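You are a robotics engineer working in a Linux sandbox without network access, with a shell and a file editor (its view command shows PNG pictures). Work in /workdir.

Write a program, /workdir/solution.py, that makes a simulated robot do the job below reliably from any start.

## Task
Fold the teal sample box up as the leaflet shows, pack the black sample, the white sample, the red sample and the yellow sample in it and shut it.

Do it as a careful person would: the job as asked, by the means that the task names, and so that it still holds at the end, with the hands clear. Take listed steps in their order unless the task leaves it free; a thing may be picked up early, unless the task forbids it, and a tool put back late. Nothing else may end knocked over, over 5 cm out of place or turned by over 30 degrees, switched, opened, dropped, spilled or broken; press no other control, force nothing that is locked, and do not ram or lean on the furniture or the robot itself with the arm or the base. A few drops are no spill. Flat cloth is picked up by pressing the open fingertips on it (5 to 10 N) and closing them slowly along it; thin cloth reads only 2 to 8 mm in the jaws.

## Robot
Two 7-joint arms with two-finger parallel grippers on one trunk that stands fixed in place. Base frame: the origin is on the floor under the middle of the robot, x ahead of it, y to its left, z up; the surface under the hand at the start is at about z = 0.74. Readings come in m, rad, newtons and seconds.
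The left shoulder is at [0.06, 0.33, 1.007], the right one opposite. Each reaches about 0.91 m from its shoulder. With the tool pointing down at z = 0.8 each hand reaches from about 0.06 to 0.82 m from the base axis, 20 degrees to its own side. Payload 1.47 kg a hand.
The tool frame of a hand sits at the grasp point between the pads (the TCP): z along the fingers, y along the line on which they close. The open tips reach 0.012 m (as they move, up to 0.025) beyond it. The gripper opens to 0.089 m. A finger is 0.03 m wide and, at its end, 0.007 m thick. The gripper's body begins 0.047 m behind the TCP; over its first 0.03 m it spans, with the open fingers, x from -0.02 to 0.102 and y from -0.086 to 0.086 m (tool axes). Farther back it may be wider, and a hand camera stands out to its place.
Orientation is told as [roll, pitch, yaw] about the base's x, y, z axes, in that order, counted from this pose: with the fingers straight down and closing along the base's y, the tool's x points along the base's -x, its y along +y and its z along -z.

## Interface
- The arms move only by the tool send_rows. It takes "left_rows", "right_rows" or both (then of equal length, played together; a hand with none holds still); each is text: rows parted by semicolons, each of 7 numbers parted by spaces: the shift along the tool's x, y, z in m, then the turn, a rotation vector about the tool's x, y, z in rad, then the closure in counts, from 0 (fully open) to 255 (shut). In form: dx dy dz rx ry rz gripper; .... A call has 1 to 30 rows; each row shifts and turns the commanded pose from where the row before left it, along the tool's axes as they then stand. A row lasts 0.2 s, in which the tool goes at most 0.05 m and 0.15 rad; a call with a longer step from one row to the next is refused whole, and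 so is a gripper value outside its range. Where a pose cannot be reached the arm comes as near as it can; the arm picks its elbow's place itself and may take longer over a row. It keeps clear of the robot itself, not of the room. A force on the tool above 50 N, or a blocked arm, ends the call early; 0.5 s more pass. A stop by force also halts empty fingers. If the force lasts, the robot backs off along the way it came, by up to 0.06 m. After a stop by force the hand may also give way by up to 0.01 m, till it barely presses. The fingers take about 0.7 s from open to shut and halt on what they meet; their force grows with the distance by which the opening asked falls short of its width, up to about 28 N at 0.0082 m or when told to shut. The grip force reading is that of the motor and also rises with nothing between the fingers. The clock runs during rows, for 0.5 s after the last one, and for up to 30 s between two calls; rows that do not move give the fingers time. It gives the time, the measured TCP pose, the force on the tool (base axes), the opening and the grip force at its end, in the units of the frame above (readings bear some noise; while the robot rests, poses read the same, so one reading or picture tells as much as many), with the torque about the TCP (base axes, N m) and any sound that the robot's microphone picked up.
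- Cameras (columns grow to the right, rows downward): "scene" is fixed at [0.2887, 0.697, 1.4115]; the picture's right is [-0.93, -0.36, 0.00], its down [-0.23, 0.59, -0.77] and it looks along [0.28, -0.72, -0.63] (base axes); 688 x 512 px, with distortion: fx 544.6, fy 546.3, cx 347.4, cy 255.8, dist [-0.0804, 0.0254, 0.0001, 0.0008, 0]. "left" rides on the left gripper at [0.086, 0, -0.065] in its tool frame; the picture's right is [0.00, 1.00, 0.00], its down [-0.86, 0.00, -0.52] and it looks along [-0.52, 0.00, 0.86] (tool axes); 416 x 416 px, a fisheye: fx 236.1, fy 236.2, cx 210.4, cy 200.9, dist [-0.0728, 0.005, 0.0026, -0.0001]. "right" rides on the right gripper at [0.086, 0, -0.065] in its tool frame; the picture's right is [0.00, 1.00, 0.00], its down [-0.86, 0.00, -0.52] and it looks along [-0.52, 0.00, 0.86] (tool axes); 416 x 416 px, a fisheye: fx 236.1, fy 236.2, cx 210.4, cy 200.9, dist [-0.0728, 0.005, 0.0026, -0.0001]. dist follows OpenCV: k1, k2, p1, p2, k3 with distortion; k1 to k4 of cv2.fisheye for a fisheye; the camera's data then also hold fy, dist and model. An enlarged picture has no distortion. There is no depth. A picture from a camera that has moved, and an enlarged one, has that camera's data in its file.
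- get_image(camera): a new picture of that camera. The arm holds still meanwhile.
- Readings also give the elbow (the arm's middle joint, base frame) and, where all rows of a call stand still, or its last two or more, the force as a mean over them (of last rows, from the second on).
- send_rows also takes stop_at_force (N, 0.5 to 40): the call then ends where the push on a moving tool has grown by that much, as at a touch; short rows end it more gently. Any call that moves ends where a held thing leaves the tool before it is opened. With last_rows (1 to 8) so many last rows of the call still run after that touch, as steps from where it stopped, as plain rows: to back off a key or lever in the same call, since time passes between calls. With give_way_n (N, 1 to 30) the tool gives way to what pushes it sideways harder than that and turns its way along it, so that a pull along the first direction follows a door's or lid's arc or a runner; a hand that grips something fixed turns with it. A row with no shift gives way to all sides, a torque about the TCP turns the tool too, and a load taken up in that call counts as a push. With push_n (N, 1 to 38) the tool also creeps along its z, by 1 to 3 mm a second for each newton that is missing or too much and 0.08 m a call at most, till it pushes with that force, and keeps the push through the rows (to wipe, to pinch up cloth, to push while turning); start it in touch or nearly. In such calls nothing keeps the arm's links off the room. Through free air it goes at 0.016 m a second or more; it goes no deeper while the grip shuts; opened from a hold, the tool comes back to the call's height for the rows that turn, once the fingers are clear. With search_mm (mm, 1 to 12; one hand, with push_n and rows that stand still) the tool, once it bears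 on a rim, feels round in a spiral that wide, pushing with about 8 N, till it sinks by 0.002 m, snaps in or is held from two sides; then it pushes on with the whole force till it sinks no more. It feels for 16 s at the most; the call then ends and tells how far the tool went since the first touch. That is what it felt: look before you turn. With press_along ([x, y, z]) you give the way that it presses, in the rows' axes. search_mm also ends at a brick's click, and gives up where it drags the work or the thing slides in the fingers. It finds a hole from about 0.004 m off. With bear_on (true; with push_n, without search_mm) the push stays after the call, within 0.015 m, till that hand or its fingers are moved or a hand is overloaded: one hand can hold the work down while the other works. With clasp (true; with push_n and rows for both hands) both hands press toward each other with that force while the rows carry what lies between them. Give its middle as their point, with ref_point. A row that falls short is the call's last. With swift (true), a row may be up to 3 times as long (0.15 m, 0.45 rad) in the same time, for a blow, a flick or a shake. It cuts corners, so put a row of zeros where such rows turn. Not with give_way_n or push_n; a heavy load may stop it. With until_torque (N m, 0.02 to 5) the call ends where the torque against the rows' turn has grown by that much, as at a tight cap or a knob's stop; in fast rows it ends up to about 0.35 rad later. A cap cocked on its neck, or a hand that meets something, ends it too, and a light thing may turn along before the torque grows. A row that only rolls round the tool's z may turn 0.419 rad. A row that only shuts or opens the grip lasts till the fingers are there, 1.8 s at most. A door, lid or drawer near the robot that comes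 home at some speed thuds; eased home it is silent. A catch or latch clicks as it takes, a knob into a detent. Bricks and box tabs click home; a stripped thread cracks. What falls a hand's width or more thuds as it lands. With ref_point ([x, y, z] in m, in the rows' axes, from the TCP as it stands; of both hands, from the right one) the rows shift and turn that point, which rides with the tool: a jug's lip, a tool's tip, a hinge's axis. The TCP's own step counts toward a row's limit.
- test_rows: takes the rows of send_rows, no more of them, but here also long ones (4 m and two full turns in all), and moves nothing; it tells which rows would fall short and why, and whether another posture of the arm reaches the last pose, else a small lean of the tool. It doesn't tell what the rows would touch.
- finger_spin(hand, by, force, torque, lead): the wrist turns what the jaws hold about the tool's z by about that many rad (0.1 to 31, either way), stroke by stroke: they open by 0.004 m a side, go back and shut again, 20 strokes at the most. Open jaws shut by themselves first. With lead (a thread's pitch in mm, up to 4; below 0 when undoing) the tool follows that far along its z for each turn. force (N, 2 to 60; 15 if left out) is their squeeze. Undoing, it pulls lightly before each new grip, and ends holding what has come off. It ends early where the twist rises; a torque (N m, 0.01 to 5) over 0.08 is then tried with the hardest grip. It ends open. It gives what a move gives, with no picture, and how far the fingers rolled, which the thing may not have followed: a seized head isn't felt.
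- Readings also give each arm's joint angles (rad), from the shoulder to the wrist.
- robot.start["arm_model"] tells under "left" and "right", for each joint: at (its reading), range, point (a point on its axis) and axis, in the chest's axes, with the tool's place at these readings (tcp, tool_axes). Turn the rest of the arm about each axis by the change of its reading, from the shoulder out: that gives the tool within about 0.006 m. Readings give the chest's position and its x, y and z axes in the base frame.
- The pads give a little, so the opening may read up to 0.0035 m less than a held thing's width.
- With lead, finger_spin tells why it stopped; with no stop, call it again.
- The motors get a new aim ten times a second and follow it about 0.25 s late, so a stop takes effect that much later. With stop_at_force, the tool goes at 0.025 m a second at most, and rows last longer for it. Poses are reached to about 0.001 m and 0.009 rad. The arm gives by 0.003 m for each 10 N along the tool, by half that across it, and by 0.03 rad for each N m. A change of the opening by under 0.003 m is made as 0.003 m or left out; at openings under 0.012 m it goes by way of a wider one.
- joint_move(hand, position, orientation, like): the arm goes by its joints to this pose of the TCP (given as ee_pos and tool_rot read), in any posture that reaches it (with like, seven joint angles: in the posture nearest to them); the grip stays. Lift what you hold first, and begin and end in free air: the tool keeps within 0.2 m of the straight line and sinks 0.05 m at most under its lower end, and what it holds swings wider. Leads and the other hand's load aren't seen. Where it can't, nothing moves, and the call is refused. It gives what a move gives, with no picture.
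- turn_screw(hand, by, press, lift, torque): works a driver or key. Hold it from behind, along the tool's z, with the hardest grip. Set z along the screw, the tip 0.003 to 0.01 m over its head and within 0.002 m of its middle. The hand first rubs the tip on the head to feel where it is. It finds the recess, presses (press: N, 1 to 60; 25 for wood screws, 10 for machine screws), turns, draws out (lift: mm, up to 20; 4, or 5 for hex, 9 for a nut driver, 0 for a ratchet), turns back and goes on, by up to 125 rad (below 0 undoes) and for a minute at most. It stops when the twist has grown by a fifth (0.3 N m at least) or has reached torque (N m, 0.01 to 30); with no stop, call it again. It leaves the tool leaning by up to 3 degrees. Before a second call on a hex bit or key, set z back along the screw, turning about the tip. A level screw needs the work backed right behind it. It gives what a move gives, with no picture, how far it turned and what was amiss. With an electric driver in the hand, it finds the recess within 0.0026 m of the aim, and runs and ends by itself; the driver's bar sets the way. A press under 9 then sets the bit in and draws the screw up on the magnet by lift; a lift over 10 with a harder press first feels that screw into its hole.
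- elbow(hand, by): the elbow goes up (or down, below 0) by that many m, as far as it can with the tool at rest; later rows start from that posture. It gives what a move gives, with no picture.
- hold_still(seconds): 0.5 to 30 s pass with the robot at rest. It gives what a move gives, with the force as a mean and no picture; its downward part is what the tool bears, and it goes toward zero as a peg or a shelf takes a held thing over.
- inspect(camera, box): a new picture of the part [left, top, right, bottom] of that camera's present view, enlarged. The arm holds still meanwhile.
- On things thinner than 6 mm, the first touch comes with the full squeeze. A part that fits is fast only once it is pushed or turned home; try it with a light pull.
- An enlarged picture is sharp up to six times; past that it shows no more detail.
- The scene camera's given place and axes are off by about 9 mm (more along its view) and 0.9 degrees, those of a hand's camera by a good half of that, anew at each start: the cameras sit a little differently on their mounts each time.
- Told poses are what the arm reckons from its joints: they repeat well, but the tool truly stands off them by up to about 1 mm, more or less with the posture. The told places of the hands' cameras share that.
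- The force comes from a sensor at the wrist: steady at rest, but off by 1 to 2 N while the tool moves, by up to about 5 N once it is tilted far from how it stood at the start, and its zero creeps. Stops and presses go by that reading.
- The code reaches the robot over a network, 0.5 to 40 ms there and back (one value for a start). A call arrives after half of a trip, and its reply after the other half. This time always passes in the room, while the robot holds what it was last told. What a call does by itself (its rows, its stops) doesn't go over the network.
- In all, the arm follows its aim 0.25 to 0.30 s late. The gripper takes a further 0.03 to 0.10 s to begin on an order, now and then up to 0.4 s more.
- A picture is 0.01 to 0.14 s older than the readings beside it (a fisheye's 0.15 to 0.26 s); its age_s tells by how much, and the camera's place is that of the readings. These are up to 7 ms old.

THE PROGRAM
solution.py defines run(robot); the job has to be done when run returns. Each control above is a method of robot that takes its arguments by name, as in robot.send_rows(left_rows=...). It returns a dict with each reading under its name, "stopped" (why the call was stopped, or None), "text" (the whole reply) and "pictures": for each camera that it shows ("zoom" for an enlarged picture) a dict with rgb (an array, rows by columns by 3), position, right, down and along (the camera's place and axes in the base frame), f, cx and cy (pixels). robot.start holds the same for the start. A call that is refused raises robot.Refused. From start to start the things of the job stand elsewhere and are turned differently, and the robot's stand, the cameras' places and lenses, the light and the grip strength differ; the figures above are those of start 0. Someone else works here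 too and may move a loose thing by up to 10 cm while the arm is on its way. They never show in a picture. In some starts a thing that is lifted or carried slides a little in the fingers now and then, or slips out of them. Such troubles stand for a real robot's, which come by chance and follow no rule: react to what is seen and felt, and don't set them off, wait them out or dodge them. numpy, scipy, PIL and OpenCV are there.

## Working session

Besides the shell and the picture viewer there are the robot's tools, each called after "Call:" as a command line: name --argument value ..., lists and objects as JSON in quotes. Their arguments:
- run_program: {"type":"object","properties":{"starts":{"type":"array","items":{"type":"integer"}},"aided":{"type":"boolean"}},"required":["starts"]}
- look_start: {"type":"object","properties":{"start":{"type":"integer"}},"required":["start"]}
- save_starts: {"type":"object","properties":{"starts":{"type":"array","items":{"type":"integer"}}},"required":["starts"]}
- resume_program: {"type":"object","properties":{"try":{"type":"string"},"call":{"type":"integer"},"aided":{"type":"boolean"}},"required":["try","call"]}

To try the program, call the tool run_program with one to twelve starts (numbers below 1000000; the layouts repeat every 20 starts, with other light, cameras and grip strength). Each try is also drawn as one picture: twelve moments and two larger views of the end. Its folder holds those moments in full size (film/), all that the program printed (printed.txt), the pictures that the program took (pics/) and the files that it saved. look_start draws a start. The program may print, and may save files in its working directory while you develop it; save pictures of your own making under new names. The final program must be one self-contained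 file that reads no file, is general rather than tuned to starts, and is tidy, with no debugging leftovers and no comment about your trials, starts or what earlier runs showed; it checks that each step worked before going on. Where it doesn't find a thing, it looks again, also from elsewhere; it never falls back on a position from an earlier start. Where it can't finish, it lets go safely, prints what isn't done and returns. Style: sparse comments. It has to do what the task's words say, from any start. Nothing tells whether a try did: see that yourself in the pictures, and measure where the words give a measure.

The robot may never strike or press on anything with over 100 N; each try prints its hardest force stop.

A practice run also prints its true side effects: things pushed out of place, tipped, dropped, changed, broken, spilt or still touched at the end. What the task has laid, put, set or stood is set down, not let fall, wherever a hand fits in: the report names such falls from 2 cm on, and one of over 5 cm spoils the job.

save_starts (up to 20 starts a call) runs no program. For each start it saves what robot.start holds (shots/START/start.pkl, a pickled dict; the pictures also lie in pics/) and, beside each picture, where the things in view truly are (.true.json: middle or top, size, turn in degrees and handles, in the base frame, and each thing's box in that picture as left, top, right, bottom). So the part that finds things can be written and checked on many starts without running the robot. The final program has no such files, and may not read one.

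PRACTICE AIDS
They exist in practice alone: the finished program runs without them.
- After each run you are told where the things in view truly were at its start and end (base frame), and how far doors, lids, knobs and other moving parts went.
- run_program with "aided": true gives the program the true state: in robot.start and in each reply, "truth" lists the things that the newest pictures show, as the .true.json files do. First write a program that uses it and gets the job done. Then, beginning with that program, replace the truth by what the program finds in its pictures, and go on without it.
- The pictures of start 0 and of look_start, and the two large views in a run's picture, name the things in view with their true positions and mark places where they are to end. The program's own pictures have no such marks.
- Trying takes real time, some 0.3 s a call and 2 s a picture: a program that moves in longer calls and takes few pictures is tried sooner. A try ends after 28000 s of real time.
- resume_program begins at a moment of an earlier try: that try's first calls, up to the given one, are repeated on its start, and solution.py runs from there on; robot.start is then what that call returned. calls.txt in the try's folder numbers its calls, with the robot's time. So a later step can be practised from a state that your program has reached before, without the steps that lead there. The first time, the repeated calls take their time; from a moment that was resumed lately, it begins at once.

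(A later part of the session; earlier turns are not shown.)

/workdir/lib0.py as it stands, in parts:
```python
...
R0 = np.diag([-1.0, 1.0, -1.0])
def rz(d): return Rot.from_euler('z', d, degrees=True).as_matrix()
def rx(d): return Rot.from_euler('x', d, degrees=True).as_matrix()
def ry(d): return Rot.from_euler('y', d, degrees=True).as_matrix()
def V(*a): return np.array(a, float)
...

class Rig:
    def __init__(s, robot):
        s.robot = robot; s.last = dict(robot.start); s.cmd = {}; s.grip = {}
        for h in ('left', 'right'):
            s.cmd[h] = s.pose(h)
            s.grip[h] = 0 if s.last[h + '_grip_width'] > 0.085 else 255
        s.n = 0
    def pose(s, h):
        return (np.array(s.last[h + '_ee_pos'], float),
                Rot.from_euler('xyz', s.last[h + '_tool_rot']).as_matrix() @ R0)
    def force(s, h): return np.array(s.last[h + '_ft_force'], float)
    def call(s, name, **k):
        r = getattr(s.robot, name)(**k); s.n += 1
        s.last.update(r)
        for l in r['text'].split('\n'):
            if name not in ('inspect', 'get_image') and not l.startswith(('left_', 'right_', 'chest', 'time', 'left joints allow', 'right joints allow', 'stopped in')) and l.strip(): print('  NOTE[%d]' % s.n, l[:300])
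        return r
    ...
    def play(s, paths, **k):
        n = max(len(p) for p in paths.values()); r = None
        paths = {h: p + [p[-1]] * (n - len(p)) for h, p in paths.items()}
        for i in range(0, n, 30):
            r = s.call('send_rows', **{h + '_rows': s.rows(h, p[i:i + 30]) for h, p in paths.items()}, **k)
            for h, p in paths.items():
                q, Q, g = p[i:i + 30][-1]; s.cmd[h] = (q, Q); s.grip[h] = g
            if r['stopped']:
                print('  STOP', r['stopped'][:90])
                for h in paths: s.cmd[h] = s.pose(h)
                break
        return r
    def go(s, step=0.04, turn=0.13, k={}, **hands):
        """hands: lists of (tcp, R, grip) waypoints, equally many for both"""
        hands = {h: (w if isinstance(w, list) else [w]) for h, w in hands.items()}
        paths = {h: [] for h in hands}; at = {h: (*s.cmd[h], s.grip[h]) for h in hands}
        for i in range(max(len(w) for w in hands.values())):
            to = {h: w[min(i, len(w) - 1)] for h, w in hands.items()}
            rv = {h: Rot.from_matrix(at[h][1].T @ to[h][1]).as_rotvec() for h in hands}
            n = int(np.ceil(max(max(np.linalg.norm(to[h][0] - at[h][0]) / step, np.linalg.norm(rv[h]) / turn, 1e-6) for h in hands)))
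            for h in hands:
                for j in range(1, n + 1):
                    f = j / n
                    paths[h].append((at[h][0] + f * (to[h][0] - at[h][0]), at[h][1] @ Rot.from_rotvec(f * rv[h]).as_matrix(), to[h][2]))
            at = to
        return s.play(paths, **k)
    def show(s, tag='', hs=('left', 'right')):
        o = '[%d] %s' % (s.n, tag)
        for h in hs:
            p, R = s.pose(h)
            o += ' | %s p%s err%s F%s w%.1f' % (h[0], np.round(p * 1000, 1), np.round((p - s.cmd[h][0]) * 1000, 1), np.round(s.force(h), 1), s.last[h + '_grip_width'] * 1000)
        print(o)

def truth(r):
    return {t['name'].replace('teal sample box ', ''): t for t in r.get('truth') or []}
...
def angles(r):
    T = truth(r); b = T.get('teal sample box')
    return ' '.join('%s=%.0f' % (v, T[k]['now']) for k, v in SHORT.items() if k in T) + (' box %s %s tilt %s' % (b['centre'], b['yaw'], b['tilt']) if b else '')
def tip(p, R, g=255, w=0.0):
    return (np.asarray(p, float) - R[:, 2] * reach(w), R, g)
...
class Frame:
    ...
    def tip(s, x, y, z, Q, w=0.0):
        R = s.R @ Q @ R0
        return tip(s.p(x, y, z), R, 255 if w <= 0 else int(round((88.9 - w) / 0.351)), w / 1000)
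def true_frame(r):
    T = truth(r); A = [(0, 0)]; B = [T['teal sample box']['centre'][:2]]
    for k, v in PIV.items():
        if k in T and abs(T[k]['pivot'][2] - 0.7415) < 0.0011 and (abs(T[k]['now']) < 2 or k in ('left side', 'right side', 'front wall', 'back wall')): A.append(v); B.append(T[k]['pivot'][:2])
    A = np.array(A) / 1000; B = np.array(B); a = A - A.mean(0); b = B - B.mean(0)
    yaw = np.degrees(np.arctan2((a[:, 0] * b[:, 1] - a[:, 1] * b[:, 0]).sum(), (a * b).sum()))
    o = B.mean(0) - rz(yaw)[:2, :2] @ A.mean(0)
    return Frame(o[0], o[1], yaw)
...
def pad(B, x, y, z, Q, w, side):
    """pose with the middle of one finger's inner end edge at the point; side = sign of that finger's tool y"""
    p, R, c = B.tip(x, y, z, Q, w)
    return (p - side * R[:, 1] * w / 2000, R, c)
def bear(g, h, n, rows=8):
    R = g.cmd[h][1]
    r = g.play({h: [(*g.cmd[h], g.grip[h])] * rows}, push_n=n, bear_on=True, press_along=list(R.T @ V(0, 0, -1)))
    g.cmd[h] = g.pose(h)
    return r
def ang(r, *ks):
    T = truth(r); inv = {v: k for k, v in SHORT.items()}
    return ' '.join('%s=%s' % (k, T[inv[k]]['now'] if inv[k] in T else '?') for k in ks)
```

Call:
run_program --starts '[7]' --aided true

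```text
start 7: the program ran to its end; ended at 22 s after 15 calls; force stops 0; side effects: sample box is still touched; picture: runs/007_start7/film.png
truly, at the start (base frame, m): teal sample box middle [0.582, -0.102, 0.741], turned -1.0 degrees; black sample middle [0.731, 0.239, 0.761], turned -7.0 degrees; teal sample box inside top [0.582, -0.1, 0.743], turned -1.0 degrees; white sample middle [0.742, 0.334, 0.761], turned -7.0 degrees; red sample middle [0.716, -0.438, 0.761], turned 122.0 degrees; yellow sample middle [0.634, -0.489, 0.761], turned 122.0 degrees; teal sample box left lid wing middle [0.484, 0.098, 0.741], turned to 0.0 degrees (shut 90.0, open 0.0); teal sample box left back ear middle [0.473, -0.001, 0.741], turned to 0.0 degrees (shut 90.0, open 0.0); teal sample box lid middle [0.584, 0.094, 0.741], turned to 0.0 degrees (shut 90.0, open 0.0); teal sample box left front ear middle [0.471, -0.203, 0.741], turned to -0.0 degrees (shut 90.0, open 0.0); teal sample box back wall middle [0.583, -0.001, 0.741], turned to -0.0 degrees (shut 90.0, open 0.0); teal sample box lid flap middle [0.585, 0.185, 0.741], turned to 0.0 degrees (shut 90.0, open 0.0); teal sample box left side middle [0.472, -0.101, 0.741], turned to 0.0 degrees (shut 90.0, open 0.0); teal sample box inner wall middle [0.581, -0.257, 0.741], turned to 0.0 degrees (shut 90.0, open 0.0); teal sample box wall top middle [0.581, -0.23, 0.741], turned to -0.0 degrees (shut 90.0, open 0.0); teal sample box front wall middle [0.581, -0.203, 0.741], turned to -0.0 degrees (shut 90.0, open 0.0)
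truly, at the end (base frame, m): teal sample box middle [0.586, -0.104, 0.741], turned -1.0 degrees; black sample middle [0.731, 0.239, 0.761], turned -7.0 degrees; teal sample box inside top [0.586, -0.103, 0.743], turned -1.0 degrees; white sample middle [0.742, 0.334, 0.761], turned -7.0 degrees; red sample middle [0.716, -0.438, 0.761], turned 122.0 degrees; yellow sample middle [0.634, -0.489, 0.761], turned 122.0 degrees; teal sample box back wall middle [0.587, -0.003, 0.742], turned to 0.0 degrees (shut 90.0, open 0.0); teal sample box left side middle [0.475, -0.103, 0.742], turned to 0.0 degrees (shut 90.0, open 0.0); teal sample box left front ear middle [0.474, -0.205, 0.742], turned to 0.0 degrees (shut 90.0, open 0.0); teal sample box right back ear middle [0.698, -0.006, 0.742], turned to 0.0 degrees (shut 90.0, open 0.0); teal sample box right side middle [0.697, -0.106, 0.742], turned to 0.0 degrees (shut 90.0, open 0.0); teal sample box lid middle [0.589, 0.092, 0.742], turned to -0.0 degrees (shut 90.0, open 0.0); teal sample box left back ear middle [0.477, -0.003, 0.742], turned to 0.0 degrees (shut 90.0, open 0.0); teal sample box front wall middle [0.585, -0.205, 0.742], turned to -0.0 degrees (shut 90.0, open 0.0); teal sample box right lid wing middle [0.689, 0.094, 0.742], turned to 0.0 degrees (shut 90.0, open 0.0); teal sample box wall top middle [0.584, -0.232, 0.742], turned to 0.0 degrees (shut 90.0, open 0.0)
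truly, parts that move: teal sample box left lid wing turns from 90 (shut) to 0 (open) degrees: 0 at the start, 0 to 0 on the way, 0 at the end; teal sample box left back ear turns from 90 (shut) to 0 (open) degrees: 0 at the start, 0 to 0 on the way, 0 at the end; teal sample box lid turns from 90 (shut) to 0 (open) degrees: 0 at the start, 0 to 0 on the way, -0 at the end; teal sample box left front ear turns from 90 (shut) to 0 (open) degrees: -0 at the start, -0 to -0 on the way, 0 at the end; teal sample box back wall turns from 90 (shut) to 0 (open) degrees: -0 at the start, -0 to -0 on the way, 0 at the end; teal sample box lid flap turns from 90 (shut) to 0 (open) degrees: 0 at the start, 0 to 0 on the way, 0 at the end; teal sample box left side turns from 90 (shut) to 0 (open) degrees: 0 at the start, 0 to 0 on the way, 0 at the end; teal sample box inner wall turns from 90 (shut) to 0 (open) degrees: 0 at the start, 0 to 0 on the way, 0 at the end
[2]  | l p[613.1 -31.8 768.6] err[ 0.2  0.1 -0.4] F[0.2 0.  0.3] w0.0 | r p[ 485.6 -131.5  762.6] err[ 0.  -0.7 -0.9] F[-0.6  0.5  0.2] w88.8
[3] bear | l p[615.1 -33.5 765. ] err[0. 0. 0.] F[-5.9  3.8 19.7] w0.0 | r p[ 485.2 -131.4  763.5] err[-0.4 -0.6 -0. ] F[-0.1  0.5  0.2] w88.8
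  STOP stopped in row 6 (right hand): the force on the tool changed by as much as was asked; the 
[4] table | r p[ 484.9 -131.   760.7] err[0. 0. 0.] F[-0.3  0.4  0.4] w88.8
1.2181593920187472
  STOP stopped in row 5 (right hand): the force on the tool changed by as much as was asked; the 
[5] edge | r p[ 487.4 -131.3  760.6] err[0. 0. 0.] F[-0.2  0.1  0.3] w88.8
-138.64480736358925
[6] arc 0 LS=0.0 | r p[ 489.8 -132.8  760.9] err[ 0.4 -0.5  0.1] F[-0.3  0.2  0.2] w88.8
[7] arc 3 LS=0.0 | r p[ 489.7 -132.3  763.3] err[0.3 0.  0. ] F[0.  0.4 0. ] w88.8
[8] arc 6 LS=0.0 | r p[ 490.1 -132.   766. ] err[0.5 0.3 0.2] F[-0.1  0.4  0.1] w88.8
[9] arc 10 LS=0.0 | r p[ 490.3 -131.9  769.2] err[0.2 0.4 0. ] F[-0.3  0.6  0.2] w88.8
[10] arc 15 LS=0.0 | r p[ 490.9 -132.2  773.4] err[-0.1  0.1  0.1] F[-0.2  0.   0.4] w88.8
[11] arc 20 LS=0.0 | r p[ 492.7 -133.1  777.4] err[ 0.4 -0.7  0.1] F[-0.1  0.2 -0.2] w88.8
[12] arc 30 LS=0.0 | r p[ 496.1 -132.3  785. ] err[0.3 0.1 0. ] F[-0.5  0.5  0.2] w88.8
[13] arc 40 LS=0.0 | r p[ 500.8 -132.9  791.8] err[ 0.1 -0.4 -0.1] F[-0.1  0.2  0.1] w88.8
[14] arc 50 LS=0.0 | r p[ 506.9 -132.6  797.7] err[ 0.3 -0.1 -0.1] F[-0.6  0.4  0.1] w88.8
released LS=0 RS=0 LFE=0 LBE=0 RBE=0 FW=-0 WT=0 BW=0 LID=-0 RW=0 box [0.586, -0.104, 0.741] -1.0 tilt 0
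```

```bash
cd /workdir; cat > e3.py <<'EOF'
def run(robot):
    g = Rig(robot); B = true_frame(robot.start)
    QL = rx(-25)
    Q = ry(-6) @ rz(-90)   # tool y along +x: the finger at -y is the outer one
    g.go(left=B.tip(30, 60, 60, QL), right=pad(B, -145, -30, 60, Q, 88.9, -1))
    g.go(left=B.tip(30, 60, 7, QL), right=pad(B, -138, -30, 4, Q, 88.9, -1)); g.show()
    r = bear(g, 'left', 20); g.show('bear')
    B = true_frame(r); z0 = 1.2
    for x in (-137, -135, -134, -133, -132):
        r = g.go(right=pad(B, x, -30, z0, Q, 88.9, -1), step=0.001); g.show('edge %s' % x, ['right'])
    x0 = -134.7
    def arc(a, d): return pad(B, x0 + d + 48.4 * (1 - np.cos(np.radians(a))), -30, z0 + 48.4 * np.sin(np.radians(a)), Q, 88.9, -1)
    for a in (3, 6, 10, 15, 20, 30, 40, 50):
        r = g.go(right=arc(a, 3), step=0.002); g.show('arc %s' % a + ' ' + ang(r, 'LS'), ('right',))
    r = g.go(right=pad(B, -160, -30, 30, Q, 88.9, -1), step=0.01); print('released', angles(r))
EOF
cat lib0.py e3.py > solution.py
```

```text
(no output)
```

Call:
run_program --starts '[7]' --aided true

```text
start 7: the program ran to its end; ended at 25 s after 17 calls; force stops 0; side effects: sample box is still touched; picture: runs/008_start7/film.png
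truly, at the start (base frame, m): teal sample box middle [0.582, -0.102, 0.741], turned -1.0 degrees; black sample middle [0.731, 0.239, 0.761], turned -7.0 degrees; teal sample box inside top [0.582, -0.1, 0.743], turned -1.0 degrees; white sample middle [0.742, 0.334, 0.761], turned -7.0 degrees; red sample middle [0.716, -0.438, 0.761], turned 122.0 degrees; yellow sample middle [0.634, -0.489, 0.761], turned 122.0 degrees; teal sample box left lid wing middle [0.484, 0.098, 0.741], turned to 0.0 degrees (shut 90.0, open 0.0); teal sample box left back ear middle [0.473, -0.001, 0.741], turned to 0.0 degrees (shut 90.0, open 0.0); teal sample box lid middle [0.584, 0.094, 0.741], turned to 0.0 degrees (shut 90.0, open 0.0); teal sample box left front ear middle [0.471, -0.203, 0.741], turned to -0.0 degrees (shut 90.0, open 0.0); teal sample box back wall middle [0.583, -0.001, 0.741], turned to -0.0 degrees (shut 90.0, open 0.0); teal sample box lid flap middle [0.585, 0.185, 0.741], turned to 0.0 degrees (shut 90.0, open 0.0); teal sample box left side middle [0.472, -0.101, 0.741], turned to 0.0 degrees (shut 90.0, open 0.0); teal sample box inner wall middle [0.581, -0.257, 0.741], turned to 0.0 degrees (shut 90.0, open 0.0); teal sample box wall top middle [0.581, -0.23, 0.741], turned to -0.0 degrees (shut 90.0, open 0.0); teal sample box front wall middle [0.581, -0.203, 0.741], turned to -0.0 degrees (shut 90.0, open 0.0)
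truly, at the end (base frame, m): teal sample box middle [0.585, -0.104, 0.741], turned -1.0 degrees; black sample middle [0.731, 0.239, 0.761], turned -7.0 degrees; teal sample box inside top [0.585, -0.102, 0.743], turned -1.0 degrees; white sample middle [0.742, 0.334, 0.761], turned -7.0 degrees; red sample middle [0.716, -0.438, 0.761], turned 122.0 degrees; yellow sample middle [0.634, -0.489, 0.761], turned 122.0 degrees; teal sample box back wall middle [0.587, -0.003, 0.742], turned to 0.0 degrees (shut 90.0, open 0.0); teal sample box left side middle [0.475, -0.103, 0.742], turned to 0.6 degrees (shut 90.0, open 0.0); teal sample box left front ear middle [0.474, -0.205, 0.742], turned to -0.0 degrees (shut 90.0, open 0.0); teal sample box right back ear middle [0.697, -0.005, 0.742], turned to 0.0 degrees (shut 90.0, open 0.0); teal sample box right side middle [0.696, -0.106, 0.742], turned to 0.0 degrees (shut 90.0, open 0.0); teal sample box lid middle [0.588, 0.092, 0.742], turned to -0.0 degrees (shut 90.0, open 0.0); teal sample box left back ear middle [0.476, -0.002, 0.742], turned to 0.0 degrees (shut 90.0, open 0.0); teal sample box front wall middle [0.584, -0.205, 0.742], turned to -0.0 degrees (shut 90.0, open 0.0); teal sample box right lid wing middle [0.688, 0.094, 0.742], turned to -0.0 degrees (shut 90.0, open 0.0); teal sample box wall top middle [0.584, -0.232, 0.742], turned to 0.0 degrees (shut 90.0, open 0.0)
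truly, parts that move: teal sample box left lid wing turns from 90 (shut) to 0 (open) degrees: 0 at the start, 0 to 0 on the way, 0 at the end; teal sample box left back ear turns from 90 (shut) to 0 (open) degrees: 0 at the start, 0 to 0 on the way, 0 at the end; teal sample box lid turns from 90 (shut) to 0 (open) degrees: 0 at the start, 0 to 0 on the way, -0 at the end; teal sample box left front ear turns from 90 (shut) to 0 (open) degrees: -0 at the start, -0 to -0 on the way, -0 at the end; teal sample box back wall turns from 90 (shut) to 0 (open) degrees: -0 at the start, -0 to -0 on the way, 0 at the end; teal sample box lid flap turns from 90 (shut) to 0 (open) degrees: 0 at the start, 0 to 0 on the way, 0 at the end; teal sample box left side turns from 90 (shut) to 0 (open) degrees: 0 at the start, 0 to 0.7 on the way, 0.6 at the end; teal sample box inner wall turns from 90 (shut) to 0 (open) degrees: 0 at the start, 0 to 0 on the way, 0 at the end
[2]  | l p[613.6 -31.5 768.3] err[ 0.7  0.4 -0.7] F[0.2 0.1 0.1] w0.0 | r p[ 486.5 -131.   759.8] err[-0.3 -0.2 -0.8] F[-0.3  0.1  0. ] w88.8
[3] bear | l p[615.6 -33.4 765. ] err[0. 0. 0.] F[-5.7  3.6 19.5] w0.0 | r p[ 485.9 -130.9  760.6] err[-0.9 -0.1  0. ] F[-0.3  0.2  0.1] w88.8
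[4] edge -137 | r p[ 489.1 -131.7  758.1] err[-0.7  0.4  0.3] F[-0.3  0.4  0. ] w88.8
[5] edge -135 | r p[ 491.1 -132.   758.1] err[-0.7  0.1  0.3] F[-0.3  0.5 -0.1] w88.8
[6] edge -134 | r p[ 491.7 -131.9  757.4] err[-1.1  0.2 -0.4] F[-0.3  0.1  0.4] w88.8
[7] edge -133 | r p[ 492.5 -132.6  757.6] err[-1.3 -0.4 -0.2] F[-0.3  0.1  0.1] w88.8
[8] edge -132 | r p[ 493.  -132.4  757.6] err[-1.8 -0.2 -0.2] F[-1.8 -0.5 -0.1] w88.8
[9] arc 3 LS=0.7 | r p[ 493.8 -132.1  760. ] err[-1.4  0.1 -0.3] F[-0.1  0.3  0. ] w88.8
[10] arc 6 LS=0.7 | r p[ 495.2 -132.   762.1] err[-0.2  0.2 -0.7] F[-0.1  0.4 -0.1] w88.8
[11] arc 10 LS=0.7 | r p[ 495.3 -131.7  766.1] err[-0.6  0.5 -0.1] F[-0.4  0.5  0.1] w88.8
[12] arc 15 LS=0.7 | r p[ 496.5 -132.1  770.2] err[-0.3  0.1 -0.1] F[-0.3  0.4  0.3] w88.8
[13] arc 20 LS=0.7 | r p[ 497.9 -132.5  773.8] err[-0.2 -0.3 -0.5] F[-0.2  0.4 -0.1] w88.8
[14] arc 30 LS=0.7 | r p[ 501.4 -131.9  781. ] err[-0.2  0.4 -1. ] F[-0.4  0.2 -0.1] w88.8
[15] arc 40 LS=0.6 | r p[ 506.4 -132.2  787.9] err[-0.1  0.1 -1. ] F[-0.2  0.   0.1] w88.8
[16] arc 50 LS=0.6 | r p[ 511.9 -131.9  794.3] err[-0.5  0.5 -0.6] F[-0.6  0.4  0.2] w88.8
released LS=1 RS=0 LFE=-0 LBE=0 RBE=0 FW=-0 WT=0 BW=0 LID=-0 RW=-0 box [0.585, -0.104, 0.741] -1.0 tilt 0
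```

```bash
cd /workdir; cat > e3.py <<'EOF'
def run(robot):
    g = Rig(robot); B = true_frame(robot.start)
    QL = rx(-25)
    Q = ry(-8) @ rz(-90)   # tool y along +x: the finger at -y is the outer one
    g.go(left=B.tip(30, 60, 60, QL), right=pad(B, -145, 10, 60, Q, 88.9, -1))
    g.go(left=B.tip(30, 60, 7, QL), right=pad(B, -138, 10, 4, Q, 88.9, -1)); g.show()
    r = bear(g, 'left', 25); g.show('bear')
    B = true_frame(r); z0 = 1.2
    r = g.go(right=pad(B, -135, 10, z0, Q, 88.9, -1), step=0.002)
    R = g.cmd['right'][1]; al = list(R.T @ B.R[:, 0]); k = dict(push_n=7, press_along=al)
    r = g.play({'right': [(*g.cmd['right'], 0)] * 8}, **k); g.show('push')
    for dz in (3, 3, 4, 5, 5, 5, 5, 5):
        g.cmd['right'] = g.pose('right')
        r = g.go(right=(g.cmd['right'][0] + V(0, 0, dz / 1000), R, 0), step=0.001, k=k); g.show('up ' + ang(r, 'LS'), ['right'])
    r = g.go(right=pad(B, -160, 10, 30, Q, 88.9, -1), step=0.01); print('released', angles(r))
EOF
cat lib0.py e3.py > solution.py
```

```text
(no output)
```

Call:
run_program --starts '[7]' --aided true

```text
start 7: the program ran to its end; ended at 25 s after 14 calls; force stops 0; side effects: sample box is still touched; picture: runs/009_start7/film.png
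truly, at the start (base frame, m): teal sample box middle [0.582, -0.102, 0.741], turned -1.0 degrees; black sample middle [0.731, 0.239, 0.761], turned -7.0 degrees; teal sample box inside top [0.582, -0.1, 0.743], turned -1.0 degrees; white sample middle [0.742, 0.334, 0.761], turned -7.0 degrees; red sample middle [0.716, -0.438, 0.761], turned 122.0 degrees; yellow sample middle [0.634, -0.489, 0.761], turned 122.0 degrees; teal sample box left lid wing middle [0.484, 0.098, 0.741], turned to 0.0 degrees (shut 90.0, open 0.0); teal sample box left back ear middle [0.473, -0.001, 0.741], turned to 0.0 degrees (shut 90.0, open 0.0); teal sample box lid middle [0.584, 0.094, 0.741], turned to 0.0 degrees (shut 90.0, open 0.0); teal sample box left front ear middle [0.471, -0.203, 0.741], turned to -0.0 degrees (shut 90.0, open 0.0); teal sample box back wall middle [0.583, -0.001, 0.741], turned to -0.0 degrees (shut 90.0, open 0.0); teal sample box lid flap middle [0.585, 0.185, 0.741], turned to 0.0 degrees (shut 90.0, open 0.0); teal sample box left side middle [0.472, -0.101, 0.741], turned to 0.0 degrees (shut 90.0, open 0.0); teal sample box inner wall middle [0.581, -0.257, 0.741], turned to 0.0 degrees (shut 90.0, open 0.0); teal sample box wall top middle [0.581, -0.23, 0.741], turned to -0.0 degrees (shut 90.0, open 0.0); teal sample box front wall middle [0.581, -0.203, 0.741], turned to -0.0 degrees (shut 90.0, open 0.0)
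truly, at the end (base frame, m): teal sample box middle [0.587, -0.104, 0.741], turned -1.0 degrees; black sample middle [0.731, 0.239, 0.761], turned -7.0 degrees; teal sample box inside top [0.587, -0.103, 0.743], turned -1.0 degrees; white sample middle [0.742, 0.334, 0.761], turned -7.0 degrees; red sample middle [0.716, -0.438, 0.761], turned 122.0 degrees; yellow sample middle [0.634, -0.489, 0.761], turned 122.0 degrees; teal sample box left side middle [0.477, -0.103, 0.742], turned to 0.0 degrees (shut 90.0, open 0.0); teal sample box back wall middle [0.589, -0.004, 0.742], turned to 0.0 degrees (shut 90.0, open 0.0); teal sample box right back ear middle [0.699, -0.006, 0.742], turned to 0.0 degrees (shut 90.0, open 0.0); teal sample box left back ear middle [0.478, -0.003, 0.742], turned to 0.0 degrees (shut 90.0, open 0.0); teal sample box right side middle [0.698, -0.106, 0.742], turned to 0.0 degrees (shut 90.0, open 0.0); teal sample box left front ear middle [0.475, -0.205, 0.742], turned to 0.0 degrees (shut 90.0, open 0.0); teal sample box lid middle [0.59, 0.092, 0.742], turned to -0.0 degrees (shut 90.0, open 0.0); teal sample box right lid wing middle [0.691, 0.093, 0.742], turned to 0.0 degrees (shut 90.0, open 0.0); teal sample box front wall middle [0.586, -0.205, 0.742], turned to 0.0 degrees (shut 90.0, open 0.0); teal sample box wall top middle [0.585, -0.233, 0.742], turned to 0.0 degrees (shut 90.0, open 0.0)
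truly, parts that move: teal sample box left lid wing turns from 90 (shut) to 0 (open) degrees: 0 at the start, 0 to 0 on the way, 0 at the end; teal sample box left back ear turns from 90 (shut) to 0 (open) degrees: 0 at the start, 0 to 0 on the way, 0 at the end; teal sample box lid turns from 90 (shut) to 0 (open) degrees: 0 at the start, 0 to 0 on the way, -0 at the end; teal sample box left front ear turns from 90 (shut) to 0 (open) degrees: -0 at the start, -0 to -0 on the way, 0 at the end; teal sample box back wall turns from 90 (shut) to 0 (open) degrees: -0 at the start, -0 to -0 on the way, 0 at the end; teal sample box lid flap turns from 90 (shut) to 0 (open) degrees: 0 at the start, 0 to 0 on the way, 0 at the end; teal sample box left side turns from 90 (shut) to 0 (open) degrees: 0 at the start, 0 to 0 on the way, 0 at the end; teal sample box inner wall turns from 90 (shut) to 0 (open) degrees: 0 at the start, 0 to 0 on the way, 0 at the end
[2]  | l p[612.9 -31.2 768.3] err[ 0.   0.7 -0.7] F[ 0.2  0.  -0.1] w0.0 | r p[486.7 -91.2 761.9] err[ 0.1 -0.4 -0.2] F[-0.3  0.1 -0.1] w88.8
[3] bear | l p[615.7 -33.4 764.9] err[0. 0. 0.] F[-7.5  4.3 23.8] w0.0 | r p[486.  -91.1 762.5] err[-0.6 -0.3  0.4] F[-0.4  0.4 -0.1] w88.8
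[5] push | l p[616.2 -33.7 764.9] err[ 0.5 -0.3  0. ] F[-5.8  4.  24.2] w0.0 | r p[502.  -91.8 761.1] err[9.8 0.4 1.8] F[-2.6  0.2  4.5] w88.8
[6] up LS=-0.0 | r p[507.3 -92.9 762.6] err[ 5.3 -1.1 -1.5] F[-0.9  0.5  0.1] w88.8
[7] up LS=0.0 | r p[509.4 -93.  763.8] err[ 2.1 -0.1 -1.8] F[-4.9 -0.2 -1.3] w88.8
[8] up LS=0.0 | r p[510.1 -93.8 766. ] err[ 0.7 -0.8 -1.8] F[-6.6  0.  -3.9] w88.8
[9] up LS=0.0 | r p[510.2 -93.4 769.4] err[ 0.1  0.4 -1.6] F[-7.3  0.  -4.9] w88.8
[10] up LS=0.0 | r p[508.8 -93.2 774.4] err[-1.4  0.2  0. ] F[-7.6  0.4 -5.4] w88.8
[11] up LS=0.0 | r p[513.3 -92.9 784.1] err[4.5 0.3 4.7] F[-0.3  0.1  0.2] w88.8
[12] up LS=0.0 | r p[526.5 -93.1 788.8] err[13.2 -0.2 -0.3] F[-0.9  0.6  1.4] w88.8
[13] up LS=0.0 | r p[539.2 -93.6 793.2] err[12.7 -0.5 -0.6] F[-0.3  0.4  0.2] w88.8
released LS=0 RS=0 LFE=0 LBE=0 RBE=0 FW=0 WT=0 BW=0 LID=-0 RW=0 box [0.587, -0.104, 0.741] -1.0 tilt 0
```

```bash
cd /workdir; python3 - <<'EOF'
s=open('lib0.py').read()
s=s.replace("class Rig:","""def split(h, R):
    z = -R[:, 2]; ax = np.cross([0, 0, 1], z); n = np.linalg.norm(ax)
    t = ax / n * np.arctan2(n, z[2]) if n > 1e-9 else np.zeros(3)
    M = Rot.from_rotvec(-t).as_matrix() @ R @ R0
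    y = np.degrees(np.arctan2(M[1, 0], M[0, 0]))
    y = (y + 35) % 360 - 35 if h == 'left' else -((-y + 35) % 360 - 35)
    return np.r_[t, np.radians(y)]
def join(o):
    return Rot.from_rotvec(o[:3]).as_matrix() @ rz(np.degrees(o[3])) @ R0

class Rig:""")
s=s.replace("rv = {h: Rot.from_matrix(at[h][1].T @ to[h][1]).as_rotvec() for h in hands}","o0 = {h: split(h, at[h][1]) for h in hands}; rv = {h: split(h, to[h][1]) - o0[h] for h in hands}")
s=s.replace("np.linalg.norm(rv[h]) / turn","(np.linalg.norm(rv[h][:3]) + abs(rv[h][3])) / turn")
s=s.replace("at[h][1] @ Rot.from_rotvec(f * rv[h]).as_matrix()","join(o0[h] + f * rv[h])")
open('lib0.py','w').write(s)
EOF
cat > e3.py <<'EOF'
def run(robot):
    g = Rig(robot); B = true_frame(robot.start)
    QL = rx(-10) @ rz(270)
    Q = ry(-5) @ rz(90); S = 1
    g.go(left=B.tip(-20, 200, 150, QL), right=pad(B, -145, -150, 150, Q, 88.9, S)); g.show()
    g.go(left=B.tip(0, 60, 60, QL), right=pad(B, -145, -50, 60, Q, 88.9, S))
    g.go(left=B.tip(0, 60, 7, QL), right=pad(B, -138, -50, 4, Q, 88.9, S)); g.show()
    r = bear(g, 'left', 25); g.show('bear')
    B = true_frame(r); z0 = 0.6
    r = g.go(right=pad(B, -135, -50, z0, Q, 88.9, S), step=0.002)
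    R = g.cmd['right'][1]; al = list(R.T @ B.R[:, 0]); k = dict(push_n=6, press_along=al)
    r = g.play({'right': [(*g.cmd['right'], 0)] * 8}, **k); g.show('push')
    for dz in (3, 3, 4, 5, 5, 5, 5, 5):
        g.cmd['right'] = g.pose('right')
        r = g.go(right=(g.cmd['right'][0] + V(0, 0, dz / 1000), R, 0), step=0.001, k=k); g.show('up ' + ang(r, 'LS'), ['right'])
    r = g.go(right=pad(B, -160, -50, 30, Q, 88.9, S), step=0.01); print('released', angles(r))
EOF
cat lib0.py e3.py > solution.py
```

```text
(no output)
```

Call:
run_program --starts '[7]' --aided true

```text
start 7: the program ran to its end; ended at 33 s after 16 calls; force stops 0; side effects: sample box is still touched; picture: runs/010_start7/film.png
truly, at the start (base frame, m): teal sample box middle [0.582, -0.102, 0.741], turned -1.0 degrees; black sample middle [0.731, 0.239, 0.761], turned -7.0 degrees; teal sample box inside top [0.582, -0.1, 0.743], turned -1.0 degrees; white sample middle [0.742, 0.334, 0.761], turned -7.0 degrees; red sample middle [0.716, -0.438, 0.761], turned 122.0 degrees; yellow sample middle [0.634, -0.489, 0.761], turned 122.0 degrees; teal sample box left lid wing middle [0.484, 0.098, 0.741], turned to 0.0 degrees (shut 90.0, open 0.0); teal sample box left back ear middle [0.473, -0.001, 0.741], turned to 0.0 degrees (shut 90.0, open 0.0); teal sample box lid middle [0.584, 0.094, 0.741], turned to 0.0 degrees (shut 90.0, open 0.0); teal sample box left front ear middle [0.471, -0.203, 0.741], turned to -0.0 degrees (shut 90.0, open 0.0); teal sample box back wall middle [0.583, -0.001, 0.741], turned to -0.0 degrees (shut 90.0, open 0.0); teal sample box lid flap middle [0.585, 0.185, 0.741], turned to 0.0 degrees (shut 90.0, open 0.0);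 teal sample box left side middle [0.472, -0.101, 0.741], turned to 0.0 degrees (shut 90.0, open 0.0); teal sample box inner wall middle [0.581, -0.257, 0.741], turned to 0.0 degrees (shut 90.0, open 0.0); teal sample box wall top middle [0.581, -0.23, 0.741], turned to -0.0 degrees (shut 90.0, open 0.0); teal sample box front wall middle [0.581, -0.203, 0.741], turned to -0.0 degrees (shut 90.0, open 0.0)
truly, at the end (base frame, m): teal sample box middle [0.587, -0.105, 0.741], turned -1.0 degrees; black sample middle [0.731, 0.239, 0.761], turned -7.0 degrees; teal sample box inside top [0.587, -0.103, 0.743], turned -1.0 degrees; white sample middle [0.742, 0.334, 0.761], turned -7.0 degrees; red sample middle [0.716, -0.438, 0.761], turned 122.0 degrees; yellow sample middle [0.634, -0.489, 0.761], turned 122.0 degrees; teal sample box back wall middle [0.588, -0.004, 0.742], turned to 0.0 degrees (shut 90.0, open 0.0); teal sample box left side middle [0.476, -0.104, 0.742], turned to 0.0 degrees (shut 90.0, open 0.0); teal sample box left front ear middle [0.475, -0.206, 0.742], turned to 0.0 degrees (shut 90.0, open 0.0); teal sample box right back ear middle [0.698, -0.006, 0.742], turned to 0.0 degrees (shut 90.0, open 0.0); teal sample box left back ear middle [0.478, -0.003, 0.742], turned to 0.0 degrees (shut 90.0, open 0.0); teal sample box front wall middle [0.586, -0.206, 0.742], turned to -0.0 degrees (shut 90.0, open 0.0); teal sample box right side middle [0.698, -0.106, 0.742], turned to 0.0 degrees (shut 90.0, open 0.0); teal sample box lid middle [0.589, 0.091, 0.742], turned to -0.0 degrees (shut 90.0, open 0.0); teal sample box wall top middle [0.586, -0.233, 0.742], turned to -0.0 degrees (shut 90.0, open 0.0); teal sample box inner wall middle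 [0.585, -0.26, 0.742], turned to -0.0 degrees (shut 90.0, open 0.0)
truly, parts that move: teal sample box left lid wing turns from 90 (shut) to 0 (open) degrees: 0 at the start, 0 to 0 on the way, 0 at the end; teal sample box left back ear turns from 90 (shut) to 0 (open) degrees: 0 at the start, 0 to 0 on the way, 0 at the end; teal sample box lid turns from 90 (shut) to 0 (open) degrees: 0 at the start, 0 to 0 on the way, -0 at the end; teal sample box left front ear turns from 90 (shut) to 0 (open) degrees: -0 at the start, -0 to -0 on the way, 0 at the end; teal sample box back wall turns from 90 (shut) to 0 (open) degrees: -0 at the start, -0 to -0 on the way, 0 at the end; teal sample box lid flap turns from 90 (shut) to 0 (open) degrees: 0 at the start, 0 to 0 on the way, 0 at the end; teal sample box left side turns from 90 (shut) to 0 (open) degrees: 0 at the start, 0 to 0 on the way, 0 at the end; teal sample box inner wall turns from 90 (shut) to 0 (open) degrees: 0 at the start, 0 to 0 on the way, -0 at the end
[2]  | l p[565.  102.9 913.2] err[ 0.8  0.3 -0.7] F[-0.1  0.1  0. ] w0.0 | r p[ 478.7 -250.4  905.8] err[-0.2  0.3 -0. ] F[-0.2  0.1  0. ] w88.8
[4]  | l p[582.7 -36.9 770.7] err[-0.1  0.7 -0.2] F[ 0.1 -0.3  0.2] w0.0 | r p[ 485.9 -151.7  759.4] err[-1.  -0.9 -0.4] F[-0.2 -0.2 -0.1] w88.8
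[5] bear | l p[586.1 -39.2 768.5] err[0. 0. 0.] F[-6.2  4.2 24.8] w0.0 | r p[ 485.5 -151.3  760.1] err[-1.4 -0.5  0.3] F[-0.3  0.2  0.1] w88.8
[7] push | l p[586.6 -39.5 768.5] err[ 0.5 -0.3  0. ] F[-5.7  4.  24.2] w0.0 | r p[ 500.8 -152.4  758.6] err[8.1 0.4 2.2] F[-2.6  0.1  4.1] w88.8
[8] up LS=0.0 | r p[ 505.6 -153.1  759.9] err[ 4.8 -0.7 -1.7] F[-0.4  0.1  0. ] w88.8
[9] up LS=0.0 | r p[ 514.7 -153.6  763.1] err[ 9.1 -0.5  0.2] F[-0.2  0.3  0.2] w88.8
[10] up LS=0.0 | r p[ 527.4 -153.4  767.3] err[12.7  0.2  0.2] F[-0.1  0.   0. ] w88.8
[11] up LS=0.0 | r p[ 541.9 -152.9  772.2] err[14.5  0.5 -0.1] F[-0.2  0.4  0.2] w88.8
[12] up LS=0.0 | r p[ 556.8 -153.2  776.8] err[14.9 -0.3 -0.4] F[-0.2  0.2 -0.2] w88.8
[13] up LS=0.0 | r p[ 571.4 -153.8  781.7] err[14.6 -0.6 -0.1] F[-0.2  0.3  0. ] w88.8
[14] up LS=0.0 | r p[ 585.7 -153.7  786.6] err[14.3  0.1 -0.1] F[-0.2  0.1  0.2] w88.8
[15] up LS=0.0 | r p[ 601.3 -153.3  791.4] err[15.6  0.4 -0.2] F[-0.4  0.4 -0.3] w88.8
released LS=0 RS=0 LFE=0 LBE=0 RBE=0 FW=-0 WT=-0 IW=-0 BW=0 LID=-0 box [0.587, -0.105, 0.741] -1.0 tilt 0
```

```bash
cd /workdir; cat > e3.py <<'EOF'
def run(robot):
    g = Rig(robot); B = true_frame(robot.start)
    QL = rx(-10) @ rz(270)
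    g.go(left=B.tip(-20, 200, 150, QL), right=pad(B, -145, -150, 150, rz(90), 88.9, 1))
    g.go(left=B.tip(0, 60, 7, QL))
    r = bear(g, 'left', 25)
    Y = -40
    for name, t, w in (('in', 4, 70), ('in', 12, 70), ('in', 20, 70), ('out', 0, 0), ('out', 6, 0), ('out', 11, 0), ('in', 8, 88.9)):
        Q = ry(-t) @ rz(90); B = true_frame(r)
        off = 0 if name == 'in' else -7
        at = lambda x, z: pad(B, x + off, Y, z, Q, w, 1)
        g.go(right=at(-145, 30)); g.go(right=at(-140, 6))
        g.go(right=at(-140, -3), step=0.001, k=dict(stop_at_force=2))
        z = 6 - (at(-140, 6)[0][2] - g.pose('right')[0][2]) * 1000; x = -140; log = []
        for i in range(16):
            x += 0.7 if i > 1 else 2
            r = g.go(right=at(x, z), step=0.001); F = g.force('right')
            if F[0] < -3.5: break
        p0 = g.pose('right')[0]
        log.append('z0 %.1f x %.1f F %.1f %.1f ez %.1f;' % (z, x, F[0], F[2], (p0[2] - g.cmd['right'][0][2]) * 1000))
        for i in range(12):
            z += 1.5; x += np.clip((F[0] + 4) * 0.4, -0.5, 1.2) + i * 0.04
            r = g.go(right=at(x, z), step=0.001); F = g.force('right')
            a = truth(r).get('left side', {}).get('now')
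            log.append('%s(%.1f,%.1f)' % (a, F[0], F[2]))
            if i > 3 and abs(F[0]) < 0.6: break
        print(name, t, w, ' '.join(log))
        r = g.go(right=at(-160, 30), step=0.01); print('   released', ang(r, 'LS'))
        if truth(r)['left side']['now'] > 2:
            g.go(right=B.tip(-125, Y, 50, rz(90))); g.go(right=B.tip(-125, Y, 2.5, rz(90)), step=0.01); r = g.go(right=B.tip(-125, Y, 30, rz(90))); print('   flat', ang(r, 'LS'))
EOF
sed -i "s/if r\['stopped'\]:/if r['stopped']:/; s/print('  STOP', r\['stopped'\]\[:90\])/'as much as was asked' in r['stopped'] or print('  STOP', r['stopped'][:150])/" lib0.py
cat lib0.py e3.py > solution.py
```

```text
(no output)
```

Call:
run_program --starts '[7]' --aided true

```text
start 7: the program ran to its end; ended at 147 s after 140 calls; force stops 0; side effects: sample box is still touched; picture: runs/011_start7/film.png
truly, at the start (base frame, m): teal sample box middle [0.582, -0.102, 0.741], turned -1.0 degrees; black sample middle [0.731, 0.239, 0.761], turned -7.0 degrees; teal sample box inside top [0.582, -0.1, 0.743], turned -1.0 degrees; white sample middle [0.742, 0.334, 0.761], turned -7.0 degrees; red sample middle [0.716, -0.438, 0.761], turned 122.0 degrees; yellow sample middle [0.634, -0.489, 0.761], turned 122.0 degrees; teal sample box left lid wing middle [0.484, 0.098, 0.741], turned to 0.0 degrees (shut 90.0, open 0.0); teal sample box left back ear middle [0.473, -0.001, 0.741], turned to 0.0 degrees (shut 90.0, open 0.0); teal sample box lid middle [0.584, 0.094, 0.741], turned to 0.0 degrees (shut 90.0, open 0.0); teal sample box left front ear middle [0.471, -0.203, 0.741], turned to -0.0 degrees (shut 90.0, open 0.0); teal sample box back wall middle [0.583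, -0.001, 0.741], turned to -0.0 degrees (shut 90.0, open 0.0); teal sample box lid flap middle [0.585, 0.185, 0.741], turned to 0.0 degrees (shut 90.0, open 0.0); teal sample box left side middle [0.472, -0.101, 0.741], turned to 0.0 degrees (shut 90.0, open 0.0); teal sample box inner wall middle [0.581, -0.257, 0.741], turned to 0.0 degrees (shut 90.0, open 0.0); teal sample box wall top middle [0.581, -0.23, 0.741], turned to -0.0 degrees (shut 90.0, open 0.0); teal sample box front wall middle [0.581, -0.203, 0.741], turned to -0.0 degrees (shut 90.0, open 0.0)
truly, at the end (base frame, m): teal sample box middle [0.592, -0.106, 0.741], turned 1.0 degrees; black sample middle [0.731, 0.239, 0.761], turned -7.0 degrees; teal sample box inside top [0.592, -0.104, 0.743], turned 1.0 degrees; white sample middle [0.742, 0.334, 0.761], turned -7.0 degrees; red sample middle [0.716, -0.438, 0.761], turned 122.0 degrees; yellow sample middle [0.634, -0.489, 0.761], turned 122.0 degrees; teal sample box back wall middle [0.591, -0.005, 0.742], turned to 0.0 degrees (shut 90.0, open 0.0); teal sample box left side middle [0.481, -0.107, 0.741], turned to 0.0 degrees (shut 90.0, open 0.0); teal sample box left front ear middle [0.483, -0.21, 0.742], turned to 0.0 degrees (shut 90.0, open 0.0); teal sample box right back ear middle [0.701, -0.004, 0.742], turned to 1.3 degrees (shut 90.0, open 0.0); teal sample box left back ear middle [0.48, -0.007, 0.742], turned to 1.3 degrees (shut 90.0, open 0.0); teal sample box right side middle [0.703, -0.104, 0.742], turned to 0.0 degrees (shut 90.0, open 0.0); teal sample box lid middle [0.589, 0.091, 0.742], turned to -0.0 degrees (shut 90.0, open 0.0); teal sample box front wall middle [0.593, -0.207, 0.742], turned to 0.1 degrees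 (shut 90.0, open 0.0); teal sample box wall top middle [0.594, -0.234, 0.742], turned to -0.1 degrees (shut 90.0, open 0.0); teal sample box right lid wing middle [0.689, 0.095, 0.742], turned to 0.0 degrees (shut 90.0, open 0.0)
truly, parts that move: teal sample box left lid wing turns from 90 (shut) to 0 (open) degrees: 0 at the start, 0 to 0 on the way, -0 at the end; teal sample box left back ear turns from 90 (shut) to 0 (open) degrees: 0 at the start, 0 to 1.4 on the way, 1.3 at the end; teal sample box lid turns from 90 (shut) to 0 (open) degrees: 0 at the start, -0.1 to 0 on the way, -0 at the end; teal sample box left front ear turns from 90 (shut) to 0 (open) degrees: -0 at the start, -0.1 to 0.1 on the way, 0 at the end; teal sample box back wall turns from 90 (shut) to 0 (open) degrees: -0 at the start, -0 to 1.7 on the way, 0 at the end; teal sample box lid flap turns from 90 (shut) to 0 (open) degrees: 0 at the start, 0 to 0 on the way, 0 at the end; teal sample box left side turns from 90 (shut) to 0 (open) degrees: 0 at the start, 0 to 4.8 on the way, 0 at the end; teal sample box inner wall turns from 90 (shut) to 0 (open) degrees: 0 at the start, 0 to 0 on the way, -0 at the end
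in 4 70 z0 0.6 x -129.7 F -5.1 4.2 ez -0.8; 0.0(-2.9,0.8) 1.2(-3.8,-0.1) 2.1(-3.0,-0.8) 3.2(-4.1,-1.2) 3.8(-3.1,-1.2) 4.3(-4.3,-1.1) 4.8(-4.0,-1.1) 0.8(-0.1,-0.5)
   released LS=0.8
in 12 70 z0 1.7 x -132.5 F -3.9 0.5 ez -0.5; 2.1(-3.6,-0.3) 2.7(-3.3,-0.7) 3.0(-3.5,-0.4) 1.1(-0.1,0.0) 1.1(-0.5,0.2)
   released LS=1.1
in 20 70 z0 2.4 x -131.1 F -3.7 0.5 ez 0.0; 1.7(-3.9,-0.2) 3.1(-3.9,-0.3) 3.3(-3.8,-0.4) 1.0(-0.5,0.5) 1.0(-0.5,0.5)
   released LS=1.0
out 0 0 z0 0.1 x -132.5 F -3.9 0.4 ez 0.1; 1.1(-2.9,-1.0) 2.5(-2.9,-1.6) 2.9(-2.9,-1.3) 3.5(-4.2,-1.6) 3.8(-3.3,-1.3) 0.8(-0.2,-0.5)
   released LS=0.8
out 6 0 z0 0.5 x -131.1 F -4.6 4.0 ez -0.1; 0.9(-2.8,-0.6) 2.2(-2.8,-1.1) 2.7(-3.1,-1.2) 1.0(-0.2,-0.2) 1.0(-0.5,-0.3)
   released LS=1.0
out 11 0 z0 0.8 x -126.2 F -2.1 3.9 ez 1.8; -0.0(-1.0,2.0) -0.0(0.2,0.1) -0.0(0.0,0.3) 0.0(-0.2,0.3) 0.0(-0.1,0.1)
   released LS=0.0
in 8 88.9 z0 1.3 x -130.4 F -3.8 5.1 ez 1.4; -0.0(0.0,2.3) -0.0(0.0,0.0) -0.0(0.0,-0.2) -0.0(0.2,0.0) 0.0(0.2,0.0)
   released LS=0.0
```

```bash
cd /workdir; cat > e3.py <<'EOF'
def run(robot):
    g = Rig(robot); B = true_frame(robot.start)
    QL = rx(-15) @ rz(270)
    g.go(left=B.tip(-20, 200, 150, QL), right=pad(B, -145, -150, 150, rz(90), 88.9, 1))
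    g.go(left=B.tip(0, 40, 9, QL))
    r = bear(g, 'left', 30)
    Y = -30
    for name, t, w, N in (('out', 0, 0, 8), ('out', -3, 0, 8), ('in', 12, 70, 8), ('out', 0, 0, 12)):
        Q = ry(-t) @ rz(90); B = true_frame(r)
        off = 0 if name == 'in' else -7
        at = lambda x, z: pad(B, x + off, Y, z, Q, w, 1)
        g.go(right=at(-145, 30)); g.go(right=at(-140, 6))
        g.go(right=at(-140, -3), step=0.001, k=dict(stop_at_force=2))
        z = 6 - (at(-140, 6)[0][2] - g.pose('right')[0][2]) * 1000; x = -140; log = []
        for i in range(20):
            x += 0.8 if i > 1 else 2
            r = g.go(right=at(x, z), step=0.001); F = g.force('right')
            if F[0] < -N + 0.5: break
        p0 = g.pose('right')[0]
        log.append('z0 %.1f x %.1f F %.1f %.1f ez %.1f;' % (z, x, F[0], F[2], (p0[2] - g.cmd['right'][0][2]) * 1000))
        for i in range(14):
            z += 1.5; x += np.clip((F[0] + N) * 0.4, -0.5, 2) + i * 0.05
            r = g.go(right=at(x, z), step=0.001); F = g.force('right')
            a = truth(r).get('left side', {}).get('now')
            log.append('%s(%.1f,%.1f)' % (a, F[0], F[2]))
            if i > 3 and abs(F[0]) < 0.6: break
        print(name, t, w, ' '.join(log))
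        if a > 12: break
        r = g.go(right=at(-160, 30), step=0.01); print('   released', angles(r))
    else: return
    log = []
    for x in np.arange(x + 3, -60, 5):
        r = g.go(right=at(x, z), step=0.003); F = g.force('right'); log.append('%.0f:%s(%.1f,%.1f)' % (x, truth(r).get('left side', {}).get('now'), F[0], F[2]))
        if x > -88: break
    print(' '.join(log))
    r = g.go(right=at(-160, 30), step=0.01); print('   released', angles(r))
    r = g.call('hold_still', seconds=10); print('10s', ang(r, 'LS'))
EOF
cat lib0.py e3.py > solution.py
```

```text
(no output)
```

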